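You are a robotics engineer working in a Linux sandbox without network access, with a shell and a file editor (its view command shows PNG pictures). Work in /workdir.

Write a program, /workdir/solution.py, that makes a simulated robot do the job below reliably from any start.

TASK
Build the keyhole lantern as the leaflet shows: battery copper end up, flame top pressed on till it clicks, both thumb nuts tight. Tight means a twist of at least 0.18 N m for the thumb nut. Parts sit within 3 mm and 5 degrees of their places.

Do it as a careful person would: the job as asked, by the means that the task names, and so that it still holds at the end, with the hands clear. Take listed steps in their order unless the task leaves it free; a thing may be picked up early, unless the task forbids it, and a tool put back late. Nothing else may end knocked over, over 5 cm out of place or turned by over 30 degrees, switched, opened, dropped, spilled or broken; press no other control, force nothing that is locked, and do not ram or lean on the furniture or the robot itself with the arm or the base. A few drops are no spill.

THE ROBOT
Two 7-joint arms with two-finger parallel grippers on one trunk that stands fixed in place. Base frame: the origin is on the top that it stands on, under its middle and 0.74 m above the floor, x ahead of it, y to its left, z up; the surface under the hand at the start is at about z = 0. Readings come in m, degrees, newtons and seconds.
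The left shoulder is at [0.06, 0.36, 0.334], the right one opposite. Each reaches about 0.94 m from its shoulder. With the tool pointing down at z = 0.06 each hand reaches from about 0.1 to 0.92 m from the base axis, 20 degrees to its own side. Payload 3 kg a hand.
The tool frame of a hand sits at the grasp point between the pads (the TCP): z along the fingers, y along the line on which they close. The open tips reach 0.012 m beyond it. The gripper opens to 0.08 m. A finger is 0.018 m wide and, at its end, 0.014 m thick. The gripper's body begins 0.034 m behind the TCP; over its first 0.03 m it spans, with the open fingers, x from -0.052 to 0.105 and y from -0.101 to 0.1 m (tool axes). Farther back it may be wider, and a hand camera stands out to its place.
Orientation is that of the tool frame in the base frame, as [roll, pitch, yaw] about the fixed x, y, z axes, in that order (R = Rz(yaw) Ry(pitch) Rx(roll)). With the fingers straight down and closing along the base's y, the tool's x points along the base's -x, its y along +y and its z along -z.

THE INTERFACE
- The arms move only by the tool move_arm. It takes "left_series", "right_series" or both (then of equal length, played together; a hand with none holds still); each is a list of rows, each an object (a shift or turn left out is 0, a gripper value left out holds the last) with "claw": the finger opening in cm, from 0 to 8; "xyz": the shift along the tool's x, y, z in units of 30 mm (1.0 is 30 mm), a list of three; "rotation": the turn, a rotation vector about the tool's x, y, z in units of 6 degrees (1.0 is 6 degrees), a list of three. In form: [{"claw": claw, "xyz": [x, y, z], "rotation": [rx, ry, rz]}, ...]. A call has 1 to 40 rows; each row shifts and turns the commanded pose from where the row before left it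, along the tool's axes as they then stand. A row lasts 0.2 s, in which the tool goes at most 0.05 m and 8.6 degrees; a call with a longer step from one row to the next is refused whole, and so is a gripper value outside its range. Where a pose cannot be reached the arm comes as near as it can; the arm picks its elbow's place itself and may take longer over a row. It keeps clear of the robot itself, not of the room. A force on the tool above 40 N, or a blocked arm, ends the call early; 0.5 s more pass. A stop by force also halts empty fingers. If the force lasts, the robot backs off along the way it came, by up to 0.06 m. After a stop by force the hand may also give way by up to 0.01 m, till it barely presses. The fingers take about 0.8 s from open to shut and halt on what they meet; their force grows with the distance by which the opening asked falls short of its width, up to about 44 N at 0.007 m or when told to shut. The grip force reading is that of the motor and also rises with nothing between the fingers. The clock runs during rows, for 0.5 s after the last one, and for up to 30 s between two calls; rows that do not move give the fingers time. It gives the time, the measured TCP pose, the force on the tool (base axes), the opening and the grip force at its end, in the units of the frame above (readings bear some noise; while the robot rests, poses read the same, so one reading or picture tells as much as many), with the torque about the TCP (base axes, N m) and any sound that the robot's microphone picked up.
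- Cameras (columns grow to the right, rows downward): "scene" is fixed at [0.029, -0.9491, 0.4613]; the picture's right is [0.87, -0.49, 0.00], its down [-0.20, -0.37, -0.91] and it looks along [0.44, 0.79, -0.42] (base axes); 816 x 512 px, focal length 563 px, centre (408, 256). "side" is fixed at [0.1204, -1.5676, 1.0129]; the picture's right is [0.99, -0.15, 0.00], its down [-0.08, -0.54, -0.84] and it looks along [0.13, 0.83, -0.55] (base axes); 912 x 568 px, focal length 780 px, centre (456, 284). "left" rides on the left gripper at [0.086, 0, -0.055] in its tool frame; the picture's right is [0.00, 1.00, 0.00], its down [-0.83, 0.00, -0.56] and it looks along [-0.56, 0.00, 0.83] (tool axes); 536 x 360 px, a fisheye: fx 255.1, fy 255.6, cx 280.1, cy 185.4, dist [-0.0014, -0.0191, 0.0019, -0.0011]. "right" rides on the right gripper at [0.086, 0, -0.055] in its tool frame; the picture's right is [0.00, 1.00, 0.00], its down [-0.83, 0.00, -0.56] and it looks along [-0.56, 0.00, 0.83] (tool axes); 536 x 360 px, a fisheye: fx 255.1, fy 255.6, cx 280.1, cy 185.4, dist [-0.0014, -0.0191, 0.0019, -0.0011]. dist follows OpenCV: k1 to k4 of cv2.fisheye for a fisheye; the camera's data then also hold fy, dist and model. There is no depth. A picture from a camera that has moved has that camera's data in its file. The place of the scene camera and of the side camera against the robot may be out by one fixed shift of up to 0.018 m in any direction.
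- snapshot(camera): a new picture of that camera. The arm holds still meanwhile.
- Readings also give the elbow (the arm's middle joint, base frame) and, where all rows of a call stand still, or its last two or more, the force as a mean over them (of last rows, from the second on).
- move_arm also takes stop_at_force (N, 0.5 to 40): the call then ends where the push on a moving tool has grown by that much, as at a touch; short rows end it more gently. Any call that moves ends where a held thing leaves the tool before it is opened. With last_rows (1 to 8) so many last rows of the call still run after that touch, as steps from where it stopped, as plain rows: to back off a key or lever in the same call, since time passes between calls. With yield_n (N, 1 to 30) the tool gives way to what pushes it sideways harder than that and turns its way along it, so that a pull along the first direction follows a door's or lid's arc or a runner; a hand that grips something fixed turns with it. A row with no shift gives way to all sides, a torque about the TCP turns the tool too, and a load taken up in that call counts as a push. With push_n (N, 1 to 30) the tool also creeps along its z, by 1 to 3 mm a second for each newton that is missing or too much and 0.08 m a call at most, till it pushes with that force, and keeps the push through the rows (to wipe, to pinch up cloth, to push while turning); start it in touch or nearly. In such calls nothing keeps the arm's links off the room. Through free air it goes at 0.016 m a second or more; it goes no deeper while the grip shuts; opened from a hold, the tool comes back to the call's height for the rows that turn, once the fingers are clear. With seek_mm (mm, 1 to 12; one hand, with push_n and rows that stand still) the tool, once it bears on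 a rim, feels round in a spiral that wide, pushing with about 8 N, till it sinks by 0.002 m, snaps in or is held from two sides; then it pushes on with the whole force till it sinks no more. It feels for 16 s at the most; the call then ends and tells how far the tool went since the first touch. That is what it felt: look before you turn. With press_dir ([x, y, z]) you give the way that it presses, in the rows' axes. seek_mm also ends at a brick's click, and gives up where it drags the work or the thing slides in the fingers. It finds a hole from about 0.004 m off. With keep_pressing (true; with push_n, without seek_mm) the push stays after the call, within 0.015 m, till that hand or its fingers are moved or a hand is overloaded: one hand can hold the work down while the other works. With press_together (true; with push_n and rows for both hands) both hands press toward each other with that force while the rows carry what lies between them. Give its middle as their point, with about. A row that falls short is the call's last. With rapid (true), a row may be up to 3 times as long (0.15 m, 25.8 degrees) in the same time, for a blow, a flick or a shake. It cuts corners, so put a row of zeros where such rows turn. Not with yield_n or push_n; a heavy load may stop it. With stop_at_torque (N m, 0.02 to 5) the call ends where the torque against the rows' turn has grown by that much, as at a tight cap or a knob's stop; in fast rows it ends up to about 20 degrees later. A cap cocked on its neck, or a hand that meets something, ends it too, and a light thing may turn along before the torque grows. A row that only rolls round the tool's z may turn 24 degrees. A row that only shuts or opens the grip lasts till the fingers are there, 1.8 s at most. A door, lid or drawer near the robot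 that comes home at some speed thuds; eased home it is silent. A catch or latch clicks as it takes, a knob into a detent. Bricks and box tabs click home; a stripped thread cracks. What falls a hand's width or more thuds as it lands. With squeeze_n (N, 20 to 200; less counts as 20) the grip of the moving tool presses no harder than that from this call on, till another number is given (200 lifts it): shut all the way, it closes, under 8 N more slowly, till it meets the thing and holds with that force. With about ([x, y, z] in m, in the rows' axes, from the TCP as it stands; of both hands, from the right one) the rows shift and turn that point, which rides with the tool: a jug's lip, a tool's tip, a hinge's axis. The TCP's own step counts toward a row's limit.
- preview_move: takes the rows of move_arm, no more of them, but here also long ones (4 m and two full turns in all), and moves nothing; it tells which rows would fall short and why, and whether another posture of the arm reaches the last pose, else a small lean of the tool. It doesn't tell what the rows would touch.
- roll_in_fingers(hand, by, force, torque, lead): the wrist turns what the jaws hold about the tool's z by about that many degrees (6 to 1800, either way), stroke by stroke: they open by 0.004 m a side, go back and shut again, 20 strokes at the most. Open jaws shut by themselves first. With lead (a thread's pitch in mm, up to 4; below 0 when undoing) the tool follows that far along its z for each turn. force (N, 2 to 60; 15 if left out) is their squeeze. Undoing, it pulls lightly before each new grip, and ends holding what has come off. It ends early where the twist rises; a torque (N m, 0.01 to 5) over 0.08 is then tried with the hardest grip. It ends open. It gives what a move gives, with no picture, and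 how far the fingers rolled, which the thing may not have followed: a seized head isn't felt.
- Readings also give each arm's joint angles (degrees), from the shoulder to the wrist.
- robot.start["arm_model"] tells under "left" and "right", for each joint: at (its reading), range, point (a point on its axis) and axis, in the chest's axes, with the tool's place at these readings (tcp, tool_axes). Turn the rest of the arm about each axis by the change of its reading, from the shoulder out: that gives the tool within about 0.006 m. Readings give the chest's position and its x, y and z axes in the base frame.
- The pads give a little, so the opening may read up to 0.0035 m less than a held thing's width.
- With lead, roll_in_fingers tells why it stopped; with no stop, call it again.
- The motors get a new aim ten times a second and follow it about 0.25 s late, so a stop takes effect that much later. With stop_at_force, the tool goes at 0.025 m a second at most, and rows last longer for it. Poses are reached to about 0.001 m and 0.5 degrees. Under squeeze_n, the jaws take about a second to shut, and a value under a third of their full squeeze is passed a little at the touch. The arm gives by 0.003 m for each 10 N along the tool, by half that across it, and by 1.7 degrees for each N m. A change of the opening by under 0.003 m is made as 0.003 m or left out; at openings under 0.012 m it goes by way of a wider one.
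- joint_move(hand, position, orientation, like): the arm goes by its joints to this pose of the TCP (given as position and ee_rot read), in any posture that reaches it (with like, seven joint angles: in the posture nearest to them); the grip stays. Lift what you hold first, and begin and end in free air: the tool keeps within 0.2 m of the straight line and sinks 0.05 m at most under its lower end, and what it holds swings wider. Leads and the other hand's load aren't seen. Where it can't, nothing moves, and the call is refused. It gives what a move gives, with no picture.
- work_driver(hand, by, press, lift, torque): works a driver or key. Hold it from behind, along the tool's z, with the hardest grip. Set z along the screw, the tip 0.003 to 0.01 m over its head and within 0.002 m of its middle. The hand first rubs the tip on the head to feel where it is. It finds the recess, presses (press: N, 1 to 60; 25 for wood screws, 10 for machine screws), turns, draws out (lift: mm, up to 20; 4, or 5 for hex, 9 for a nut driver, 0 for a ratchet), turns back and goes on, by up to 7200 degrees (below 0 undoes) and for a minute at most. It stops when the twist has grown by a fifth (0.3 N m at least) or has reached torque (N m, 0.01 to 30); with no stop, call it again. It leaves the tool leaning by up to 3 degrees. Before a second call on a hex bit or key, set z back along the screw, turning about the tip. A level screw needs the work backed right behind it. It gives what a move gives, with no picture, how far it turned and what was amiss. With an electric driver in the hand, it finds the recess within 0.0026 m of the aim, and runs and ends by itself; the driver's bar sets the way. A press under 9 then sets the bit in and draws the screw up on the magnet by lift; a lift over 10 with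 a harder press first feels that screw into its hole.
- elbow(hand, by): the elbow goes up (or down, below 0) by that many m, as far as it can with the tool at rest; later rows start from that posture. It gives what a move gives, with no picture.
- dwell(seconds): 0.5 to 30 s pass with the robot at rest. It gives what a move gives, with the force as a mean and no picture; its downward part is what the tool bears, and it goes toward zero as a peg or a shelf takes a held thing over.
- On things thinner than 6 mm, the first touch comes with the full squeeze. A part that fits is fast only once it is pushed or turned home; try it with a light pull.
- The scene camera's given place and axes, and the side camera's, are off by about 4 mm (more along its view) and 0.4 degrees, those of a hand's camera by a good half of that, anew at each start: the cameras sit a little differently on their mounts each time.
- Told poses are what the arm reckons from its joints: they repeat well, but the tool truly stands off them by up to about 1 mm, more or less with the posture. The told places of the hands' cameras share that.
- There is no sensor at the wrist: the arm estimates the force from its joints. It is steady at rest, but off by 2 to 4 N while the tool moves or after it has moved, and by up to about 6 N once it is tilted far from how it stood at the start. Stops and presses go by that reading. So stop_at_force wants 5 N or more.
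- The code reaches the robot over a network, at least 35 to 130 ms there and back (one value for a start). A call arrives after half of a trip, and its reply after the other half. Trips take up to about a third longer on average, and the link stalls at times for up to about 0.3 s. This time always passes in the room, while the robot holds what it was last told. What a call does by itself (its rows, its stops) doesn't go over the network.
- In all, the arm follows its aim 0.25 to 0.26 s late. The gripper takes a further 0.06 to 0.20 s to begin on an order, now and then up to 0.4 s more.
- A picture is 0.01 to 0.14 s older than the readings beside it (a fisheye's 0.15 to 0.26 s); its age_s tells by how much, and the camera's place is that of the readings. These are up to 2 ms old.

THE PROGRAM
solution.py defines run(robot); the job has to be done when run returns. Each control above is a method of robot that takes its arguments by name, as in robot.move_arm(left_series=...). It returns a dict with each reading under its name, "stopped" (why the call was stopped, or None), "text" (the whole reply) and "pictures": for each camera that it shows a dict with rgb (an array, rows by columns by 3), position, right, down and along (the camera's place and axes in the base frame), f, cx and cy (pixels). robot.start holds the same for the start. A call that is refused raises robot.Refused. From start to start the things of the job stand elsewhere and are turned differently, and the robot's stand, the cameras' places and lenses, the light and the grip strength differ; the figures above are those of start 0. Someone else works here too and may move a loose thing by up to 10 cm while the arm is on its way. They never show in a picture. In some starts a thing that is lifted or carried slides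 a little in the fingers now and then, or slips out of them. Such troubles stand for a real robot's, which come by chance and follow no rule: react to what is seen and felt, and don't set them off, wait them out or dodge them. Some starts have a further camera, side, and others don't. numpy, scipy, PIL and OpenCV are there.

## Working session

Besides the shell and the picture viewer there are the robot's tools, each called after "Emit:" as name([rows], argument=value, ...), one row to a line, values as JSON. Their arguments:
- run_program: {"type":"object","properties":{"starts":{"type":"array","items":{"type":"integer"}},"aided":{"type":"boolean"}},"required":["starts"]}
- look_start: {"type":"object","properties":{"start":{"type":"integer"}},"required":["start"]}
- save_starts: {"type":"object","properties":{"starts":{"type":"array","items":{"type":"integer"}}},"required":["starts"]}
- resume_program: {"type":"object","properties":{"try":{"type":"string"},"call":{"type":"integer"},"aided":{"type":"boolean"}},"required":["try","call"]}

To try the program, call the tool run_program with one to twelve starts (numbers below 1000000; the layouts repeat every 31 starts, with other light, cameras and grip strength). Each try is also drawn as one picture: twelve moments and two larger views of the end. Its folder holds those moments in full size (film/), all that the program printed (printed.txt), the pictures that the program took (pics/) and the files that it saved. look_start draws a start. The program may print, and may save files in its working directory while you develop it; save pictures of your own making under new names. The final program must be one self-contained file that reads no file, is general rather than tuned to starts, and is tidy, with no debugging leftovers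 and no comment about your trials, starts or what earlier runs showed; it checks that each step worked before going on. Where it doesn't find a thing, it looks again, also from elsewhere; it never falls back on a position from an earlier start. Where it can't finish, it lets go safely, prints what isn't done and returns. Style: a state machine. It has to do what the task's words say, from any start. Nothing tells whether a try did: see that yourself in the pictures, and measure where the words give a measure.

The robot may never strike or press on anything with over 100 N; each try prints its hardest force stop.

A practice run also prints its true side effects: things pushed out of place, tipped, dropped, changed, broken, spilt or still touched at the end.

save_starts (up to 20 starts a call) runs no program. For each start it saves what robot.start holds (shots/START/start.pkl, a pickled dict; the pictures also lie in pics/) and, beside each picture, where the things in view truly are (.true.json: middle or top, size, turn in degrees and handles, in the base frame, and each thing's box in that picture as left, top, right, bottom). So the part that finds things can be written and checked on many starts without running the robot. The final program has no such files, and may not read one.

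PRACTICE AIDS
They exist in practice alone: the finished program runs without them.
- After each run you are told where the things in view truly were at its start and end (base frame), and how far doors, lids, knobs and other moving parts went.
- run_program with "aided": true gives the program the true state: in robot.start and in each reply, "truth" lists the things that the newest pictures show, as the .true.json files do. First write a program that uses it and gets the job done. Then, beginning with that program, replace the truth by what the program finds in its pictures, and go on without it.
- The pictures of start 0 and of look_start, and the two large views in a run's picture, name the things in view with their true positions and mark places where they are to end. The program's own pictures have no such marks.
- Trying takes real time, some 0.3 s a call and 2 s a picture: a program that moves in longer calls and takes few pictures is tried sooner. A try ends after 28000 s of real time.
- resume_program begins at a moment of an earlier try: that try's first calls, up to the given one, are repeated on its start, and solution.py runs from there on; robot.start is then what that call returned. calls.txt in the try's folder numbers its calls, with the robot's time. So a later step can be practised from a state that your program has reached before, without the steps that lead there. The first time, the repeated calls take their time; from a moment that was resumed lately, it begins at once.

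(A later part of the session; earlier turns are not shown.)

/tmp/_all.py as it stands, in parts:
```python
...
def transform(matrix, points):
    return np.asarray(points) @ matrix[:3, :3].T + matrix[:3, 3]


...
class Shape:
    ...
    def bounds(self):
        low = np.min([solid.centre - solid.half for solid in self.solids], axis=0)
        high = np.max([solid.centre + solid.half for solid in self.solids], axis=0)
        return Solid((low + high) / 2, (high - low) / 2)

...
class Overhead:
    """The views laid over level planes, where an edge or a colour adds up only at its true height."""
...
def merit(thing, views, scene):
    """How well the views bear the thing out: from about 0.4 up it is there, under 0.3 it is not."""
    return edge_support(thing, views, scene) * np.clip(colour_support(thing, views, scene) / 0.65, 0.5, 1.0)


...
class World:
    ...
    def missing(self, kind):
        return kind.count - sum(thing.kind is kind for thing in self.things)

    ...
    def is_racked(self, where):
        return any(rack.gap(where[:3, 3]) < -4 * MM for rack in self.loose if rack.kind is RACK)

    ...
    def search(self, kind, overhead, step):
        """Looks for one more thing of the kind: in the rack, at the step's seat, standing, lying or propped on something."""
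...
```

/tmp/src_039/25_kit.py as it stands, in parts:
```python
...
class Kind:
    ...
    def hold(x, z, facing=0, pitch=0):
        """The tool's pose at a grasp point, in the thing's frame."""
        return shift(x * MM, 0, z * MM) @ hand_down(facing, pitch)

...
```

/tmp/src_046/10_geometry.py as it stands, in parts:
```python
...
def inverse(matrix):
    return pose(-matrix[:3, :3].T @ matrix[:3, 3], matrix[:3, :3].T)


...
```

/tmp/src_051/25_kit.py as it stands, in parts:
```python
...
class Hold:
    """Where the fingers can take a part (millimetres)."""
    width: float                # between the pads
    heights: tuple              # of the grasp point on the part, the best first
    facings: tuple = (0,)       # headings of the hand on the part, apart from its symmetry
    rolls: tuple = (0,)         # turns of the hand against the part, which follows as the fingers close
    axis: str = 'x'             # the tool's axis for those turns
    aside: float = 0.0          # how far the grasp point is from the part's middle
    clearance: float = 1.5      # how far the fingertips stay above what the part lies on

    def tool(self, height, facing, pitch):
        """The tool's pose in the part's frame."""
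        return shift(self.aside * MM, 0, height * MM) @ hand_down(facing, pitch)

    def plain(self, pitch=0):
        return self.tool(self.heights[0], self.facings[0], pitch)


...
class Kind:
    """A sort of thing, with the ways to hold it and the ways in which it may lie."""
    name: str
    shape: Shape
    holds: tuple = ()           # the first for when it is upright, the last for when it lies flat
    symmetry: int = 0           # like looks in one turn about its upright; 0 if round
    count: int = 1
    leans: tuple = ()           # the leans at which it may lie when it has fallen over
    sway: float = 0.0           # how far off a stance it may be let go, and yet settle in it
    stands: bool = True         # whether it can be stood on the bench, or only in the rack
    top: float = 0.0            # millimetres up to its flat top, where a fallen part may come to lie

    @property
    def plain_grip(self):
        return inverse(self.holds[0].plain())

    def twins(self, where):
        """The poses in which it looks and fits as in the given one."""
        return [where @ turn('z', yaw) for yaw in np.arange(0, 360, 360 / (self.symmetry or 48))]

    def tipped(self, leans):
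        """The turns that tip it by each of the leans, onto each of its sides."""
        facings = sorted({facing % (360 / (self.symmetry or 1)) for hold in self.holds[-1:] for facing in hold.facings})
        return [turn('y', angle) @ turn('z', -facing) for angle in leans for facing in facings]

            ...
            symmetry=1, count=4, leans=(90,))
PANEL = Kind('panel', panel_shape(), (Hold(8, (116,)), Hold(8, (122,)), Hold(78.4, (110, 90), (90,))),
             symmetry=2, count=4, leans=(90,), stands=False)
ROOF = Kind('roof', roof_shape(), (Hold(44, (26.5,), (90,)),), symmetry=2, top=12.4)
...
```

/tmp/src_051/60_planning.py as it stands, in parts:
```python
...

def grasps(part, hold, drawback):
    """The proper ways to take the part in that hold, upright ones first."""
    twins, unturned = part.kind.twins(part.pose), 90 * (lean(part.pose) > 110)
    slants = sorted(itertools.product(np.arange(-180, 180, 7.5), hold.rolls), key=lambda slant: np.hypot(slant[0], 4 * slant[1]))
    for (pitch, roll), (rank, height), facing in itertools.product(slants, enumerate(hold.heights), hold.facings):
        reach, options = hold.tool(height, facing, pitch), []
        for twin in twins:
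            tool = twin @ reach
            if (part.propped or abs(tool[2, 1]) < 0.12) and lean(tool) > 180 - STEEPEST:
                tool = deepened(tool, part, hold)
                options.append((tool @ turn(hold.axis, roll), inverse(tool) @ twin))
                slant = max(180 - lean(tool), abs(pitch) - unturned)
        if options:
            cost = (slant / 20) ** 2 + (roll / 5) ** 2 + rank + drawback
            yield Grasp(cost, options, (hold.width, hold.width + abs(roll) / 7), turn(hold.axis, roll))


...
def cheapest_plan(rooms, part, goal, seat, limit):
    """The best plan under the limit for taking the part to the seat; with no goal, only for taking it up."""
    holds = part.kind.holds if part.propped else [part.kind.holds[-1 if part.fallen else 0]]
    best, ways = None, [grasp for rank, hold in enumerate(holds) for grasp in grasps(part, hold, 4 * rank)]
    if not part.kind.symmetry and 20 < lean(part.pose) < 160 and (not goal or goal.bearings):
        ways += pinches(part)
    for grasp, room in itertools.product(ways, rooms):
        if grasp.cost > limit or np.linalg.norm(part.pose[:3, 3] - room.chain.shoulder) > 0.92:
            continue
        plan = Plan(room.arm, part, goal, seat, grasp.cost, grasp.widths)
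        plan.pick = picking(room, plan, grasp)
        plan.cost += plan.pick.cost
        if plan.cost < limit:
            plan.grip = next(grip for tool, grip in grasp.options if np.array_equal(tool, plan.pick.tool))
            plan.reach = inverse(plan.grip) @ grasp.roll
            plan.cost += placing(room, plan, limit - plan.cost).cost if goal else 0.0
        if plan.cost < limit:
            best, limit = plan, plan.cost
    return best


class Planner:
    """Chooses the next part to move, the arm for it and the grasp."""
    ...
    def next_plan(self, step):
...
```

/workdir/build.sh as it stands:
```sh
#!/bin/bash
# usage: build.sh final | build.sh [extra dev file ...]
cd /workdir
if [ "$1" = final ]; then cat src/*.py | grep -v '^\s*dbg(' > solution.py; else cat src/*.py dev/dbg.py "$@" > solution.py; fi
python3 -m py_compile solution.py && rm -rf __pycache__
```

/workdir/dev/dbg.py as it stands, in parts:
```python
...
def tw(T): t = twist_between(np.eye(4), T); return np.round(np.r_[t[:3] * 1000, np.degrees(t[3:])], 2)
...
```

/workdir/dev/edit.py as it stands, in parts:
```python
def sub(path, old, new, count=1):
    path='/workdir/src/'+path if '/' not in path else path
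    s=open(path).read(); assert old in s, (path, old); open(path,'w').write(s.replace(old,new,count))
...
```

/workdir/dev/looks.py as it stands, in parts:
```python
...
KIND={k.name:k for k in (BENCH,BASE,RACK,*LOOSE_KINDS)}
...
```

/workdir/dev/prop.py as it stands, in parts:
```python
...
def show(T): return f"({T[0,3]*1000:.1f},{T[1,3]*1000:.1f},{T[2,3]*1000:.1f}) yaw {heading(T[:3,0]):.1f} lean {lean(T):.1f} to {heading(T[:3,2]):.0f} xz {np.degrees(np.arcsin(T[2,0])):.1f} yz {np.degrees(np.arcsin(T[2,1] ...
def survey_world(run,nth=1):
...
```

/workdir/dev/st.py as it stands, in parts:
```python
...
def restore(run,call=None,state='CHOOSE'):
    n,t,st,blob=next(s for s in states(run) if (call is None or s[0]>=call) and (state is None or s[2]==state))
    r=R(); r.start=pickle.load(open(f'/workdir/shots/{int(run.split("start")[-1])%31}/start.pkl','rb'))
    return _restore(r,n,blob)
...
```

View /tmp/o.png

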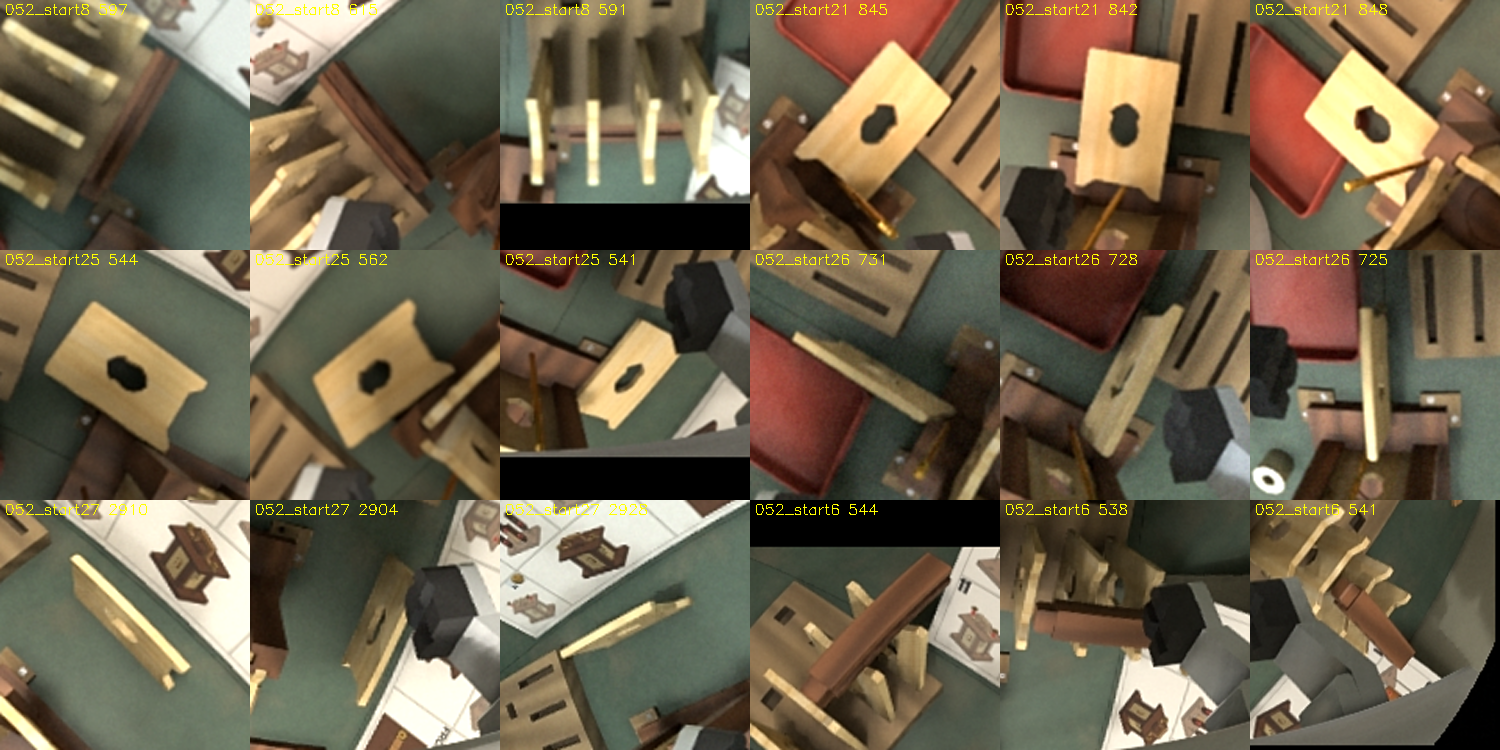

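```bash
cd /workdir && grep -n "holds\[" src/*.py && python3 - <<'EOF'
exec(open('/workdir/dev/edit.py').read())
sub('25_kit.py',"# the first for when it is upright, the last for when it lies flat","# the first for when it is upright; if there are more, they are for when it is not")
sub('25_kit.py',"""    def twins(self, where):""","""    @property
    def lying_holds(self):
        return self.holds[1:] or self.holds

    def twins(self, where):""")
sub('25_kit.py',"for hold in self.holds[-1:] for facing","for hold in self.lying_holds for facing")
sub('25_kit.py',"""    clearance: float = 1.5      # how far the fingertips stay above what the part lies on
""","""    clearance: float = 1.5      # how far the fingertips stay above what the part lies on
    drawback: float = 0.0       # what it costs for being less secure
""")
sub('25_kit.py',"""(Hold(8, (116,)), Hold(8, (122,)), Hold(78.4, (110, 90), (90,))),
""","""(Hold(8, (116,)), Hold(8, (122,), drawback=4),
                                      Hold(8, (100,), aside=26, drawback=4), Hold(78.4, (110, 90), (90,))),
""")
sub('60_planning.py',"def grasps(part, hold, drawback):","def grasps(part, hold):")
sub('60_planning.py',"+ rank + drawback\n","+ rank + hold.drawback\n")
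sub('60_planning.py',"""    holds = part.kind.holds if part.propped else [part.kind.holds[-1 if part.fallen else 0]]
    best, ways = None, [grasp for rank, hold in enumerate(holds) for grasp in grasps(part, hold, 4 * rank)]
""","""    holds = part.kind.holds if part.propped else part.kind.lying_holds if part.fallen else part.kind.holds[:1]
    best, ways = None, [grasp for hold in holds for grasp in grasps(part, hold)]
""")
EOF
cat > dev/t_edge.py <<'EOF'
"""usage: t_edge.py RUN:nth_survey:kind ... search + plan offline"""
exec(open('/workdir/dev/st.py').read())
exec(open('/workdir/dev/prop.py').read().split('\n',1)[1])
def dbg(*a): pass
for a in sys.argv[1:]:
    run,nth,kind=a.split(':'); kind=KIND[kind]; w,views,steps=survey_world(run,int(nth))
    b=restore('/workdir/runs/'+run,None,'CHOOSE')
    w.loose=[t for t in w.loose if t.kind is not kind or w.is_racked(t.pose) and merit(t,views,w.things)>0.5]
    t0=time.time(); th=w.search(kind,Overhead(views),None)
    print('==',a,'missing',w.missing(kind),round(time.time()-t0),'s',th and (show(th.pose),np.round(transform(th.pose,th.shape.bounds.centre)*1000),round(merit(th,views,w.things),2)),flush=True)
    for h in w.hunches.get(kind,[]): print('    hunch',show(h.pose),round(merit(h,views,w.things),2))
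    if th:
        w.loose.append(th); step=next(s for s in steps if s.kind is kind and s not in w.built); t0=time.time()
        p=Planner(w,b.arms).next_plan(step)
        print('   plan',round(time.time()-t0),'s',p and (p.goal.name,p.part is th,p.arm.side,show(p.pick.tool),round(p.cost,1),p.widths,tw(inverse(p.grip)),show(p.seat)),flush=True)
EOF
(python3 dev/t_edge.py 052_start26:-1:panel 052_start27:-1:panel 052_start25:-1:panel > /tmp/a.txt 2>&1 &  python3 dev/t_edge.py 050_start7:-1:panel 049_start54:1:panel 052_start21:-1:panel > /tmp/b.txt 2>&1; wait); cat /tmp/a.txt /tmp/b.txt
```

```text
src/25_kit.py:37:        return inverse(self.holds[0].plain())
src/25_kit.py:45:        facings = sorted({facing % (360 / (self.symmetry or 1)) for hold in self.holds[-1:] for facing in hold.facings})
src/60_planning.py:216:        tool = deepened(shift(*part.kind.middle(twin)) @ hand_down(heading(twin[:3, 2]) + skew, pitch), part, part.kind.holds[0])
src/60_planning.py:257:    holds = part.kind.holds if part.propped else [part.kind.holds[-1 if part.fallen else 0]]
src/60_planning.py:313:        yaws, hold = np.arange(0, 360, 22.5), kind.lying(kind.tipped([90])[0]) @ kind.holds[-1].plain(pitch=45)
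src/60_planning.py:372:        plan = Plan(arm, part, step, self.world.seat(step), visit.cost, (step.kind.holds[0].width,) * 2,
src/60_planning.py:422:            return self.errand(rooms, self.world.built[step], step, visits, (step.kind.holds[0].width + 8) * MM)
== 052_start26:-1:panel missing 1 111 s ('(322.6,99.7,65.4) yaw -83.6 lean 102.0 to 96 xz -78.0 yz -0.0', array([316., 162.,  52.]), np.float64(0.69))
    hunch (322.6,99.7,65.4) yaw -83.6 lean 102.0 to 96 xz -78.0 yz -0.0 0.69
    hunch (308.7,224.2,37.8) yaw -83.7 lean 77.3 to -84 xz -77.3 yz -0.0 0.63
    hunch (314.5,171.0,8.0) yaw 96.7 lean 9.5 to 70 xz -8.6 yz 4.2 0.38
    hunch (314.4,226.2,69.6) yaw -88.0 lean 79.3 to -84 xz -79.3 yz -0.8 0.37
   plan 15 s ('panel', True, 'right', '(311.3,202.3,72.5) yaw 96.3 lean 160.5 to -84 xz -19.5 yz 0.0', np.float64(64.6), (8, 8.0), array([ 28.26,   0.  ,  99.52,  -0.  , -97.5 ,   0.  ]), '(400.0,-480.0,0.0) yaw 0.0 lean 0.0 to 0 xz 0.0 yz 0.0')
== 052_start27:-1:panel missing 1 106 s ('(525.9,216.5,40.7) yaw -81.4 lean 89.6 to -103 xz -89.5 yz 0.2', array([511., 154.,  41.]), np.float64(0.73))
    hunch (525.9,216.5,40.7) yaw -81.4 lean 89.6 to -103 xz -89.5 yz 0.2 0.73
    hunch (497.7,100.5,44.5) yaw -98.2 lean 92.7 to 76 xz -87.2 yz -0.3 0.57
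    hunch (382.2,157.4,31.5) yaw -90.7 lean 9.0 to -94 xz -9.0 yz 0.5 0.4
    hunch (510.4,152.3,2.0) yaw -103.0 lean 6.9 to -173 xz -2.3 yz 6.5 0.38
   plan 7 s ('panel', True, 'right', '(502.8,119.4,68.5) yaw -103.3 lean 172.9 to 75 xz -7.1 yz -0.2', np.float64(66.9), (8, 8.0), array([ 27.02,  -0.  , 100.01,   0.  , -97.5 ,   0.  ]), '(540.0,-260.0,0.0) yaw 0.0 lean 0.0 to 0 xz 0.0 yz 0.0')
== 052_start25:-1:panel missing 1 110 s ('(424.3,113.3,3.7) yaw -179.8 lean 90.0 to -90 xz 0.0 yz -90.0', array([425.,  49.,   4.]), np.float64(0.51))
    hunch (424.3,113.3,3.7) yaw -179.8 lean 90.0 to -90 xz 0.0 yz -90.0 0.51
    hunch (388.8,125.2,67.1) yaw -134.3 lean 89.4 to -89 xz -89.2 yz -0.6 0.46
    hunch (383.6,-14.6,66.7) yaw 91.6 lean 55.0 to 90 xz -55.0 yz 0.7 0.43
    hunch (390.5,96.2,129.4) yaw 92.0 lean 113.7 to -90 xz -66.2 yz -0.6 0.43
   plan 7 s None
== 050_start7:-1:panel missing 1 111 s ('(509.2,305.8,66.0) yaw 83.1 lean 102.1 to -97 xz -77.9 yz -0.1', array([501., 244.,  53.]), np.float64(0.74))
    hunch (509.2,305.8,66.0) yaw 83.1 lean 102.1 to -97 xz -77.9 yz -0.1 0.74
    hunch (494.4,189.5,40.1) yaw 83.2 lean 77.3 to 83 xz -77.3 yz 0.1 0.62
    hunch (513.5,345.9,30.4) yaw 82.0 lean 90.0 to 172 xz 0.0 yz -90.0 0.37
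    hunch (492.9,236.1,83.6) yaw -85.6 lean 115.7 to 79 xz -63.4 yz -6.2 0.34
   plan 7 s None
== 049_start54:1:panel missing 1 107 s None
    hunch (376.5,233.4,89.2) yaw 116.1 lean 99.4 to -87 xz -79.8 yz -3.9 0.37
    hunch (379.8,205.6,117.3) yaw 101.8 lean 120.7 to -88 xz -58.9 yz -4.3 0.36
    hunch (370.2,287.3,74.6) yaw 119.0 lean 99.0 to -86 xz -80.1 yz -4.1 0.36
    hunch (373.5,194.3,23.7) yaw -86.6 lean 17.8 to -72 xz -17.2 yz -4.3 0.36
== 052_start21:-1:panel missing 1 107 s None
    hunch (336.1,284.5,30.3) yaw -94.3 lean 90.0 to -4 xz -0.0 yz -90.0 0.34
    hunch (423.6,380.2,65.9) yaw 42.9 lean 92.5 to -94 xz -86.6 yz 2.3 0.31
    hunch (351.2,366.1,100.8) yaw 83.0 lean 126.0 to -100 xz -54.0 yz -1.4 0.3
    hunch (428.7,373.7,36.9) yaw -83.3 lean 76.1 to -97 xz -75.7 yz 3.2 0.29
```

```bash
cd /workdir && cp /tmp/src_051/*.py src/ && bash build.sh final && python3 dev/lint.py; cmp solution.py dev/final_051.py && echo same; wc solution.py; ls
```

```text
attrs never read set()
default never used glide step
2413 lines; longest 139 []
same
  2412  14617 122110 solution.py
build.sh
dev
pics
runs
shots
solution.py
src
start0
view
```

```bash
cd /workdir && grep -n -i -E "dbg|truth|open\(|pickle|trial|start [0-9]|run [0-9]" solution.py | head; sed -n 1,60p solution.py
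```

```text
"""Builds the keyhole lantern with two arms, guided by the hand cameras and by touch.

Lengths are in metres, angles in degrees, and poses are 4 x 4 matrices in the base frame.
"""
import itertools
from collections import Counter
from contextlib import suppress
from copy import copy
from dataclasses import dataclass, field, replace
from enum import Enum, auto
from functools import cache, cached_property, reduce

import cv2
import numpy as np
from numpy.linalg import inv as inverse
from scipy import ndimage
from scipy.spatial import cKDTree
from scipy.spatial.transform import Rotation

MM = 0.001
UP = np.array([0.0, 0.0, 1.0])


# ---------------------------------------------------------------- poses

def pose(position=(0, 0, 0), rotation=None):
    matrix = np.eye(4)
    matrix[:3, 3] = position
    if rotation is not None:
        matrix[:3, :3] = rotation
    return matrix


def shift(x=0.0, y=0.0, z=0.0):
    return pose((x, y, z))


def turn(axis, degrees):
    return pose(rotation=Rotation.from_euler(axis, degrees, degrees=True).as_matrix())


def transform(matrix, points):
    return np.asarray(points) @ matrix[:3, :3].T + matrix[:3, 3]


def rotation_vector(rotation):
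    return Rotation.from_matrix(rotation[:3, :3]).as_rotvec()


def nudged(matrix, twist):
    """The pose shifted by twist[:3] and turned by twist[3:] (radians), both in its own axes."""
    return matrix @ pose(twist[:3], Rotation.from_rotvec(twist[3:]).as_matrix())


def twist_between(first, second):
    step = inverse(first) @ second
    return np.concatenate([step[:3, 3], rotation_vector(step)])


def mean_pose(poses):
```

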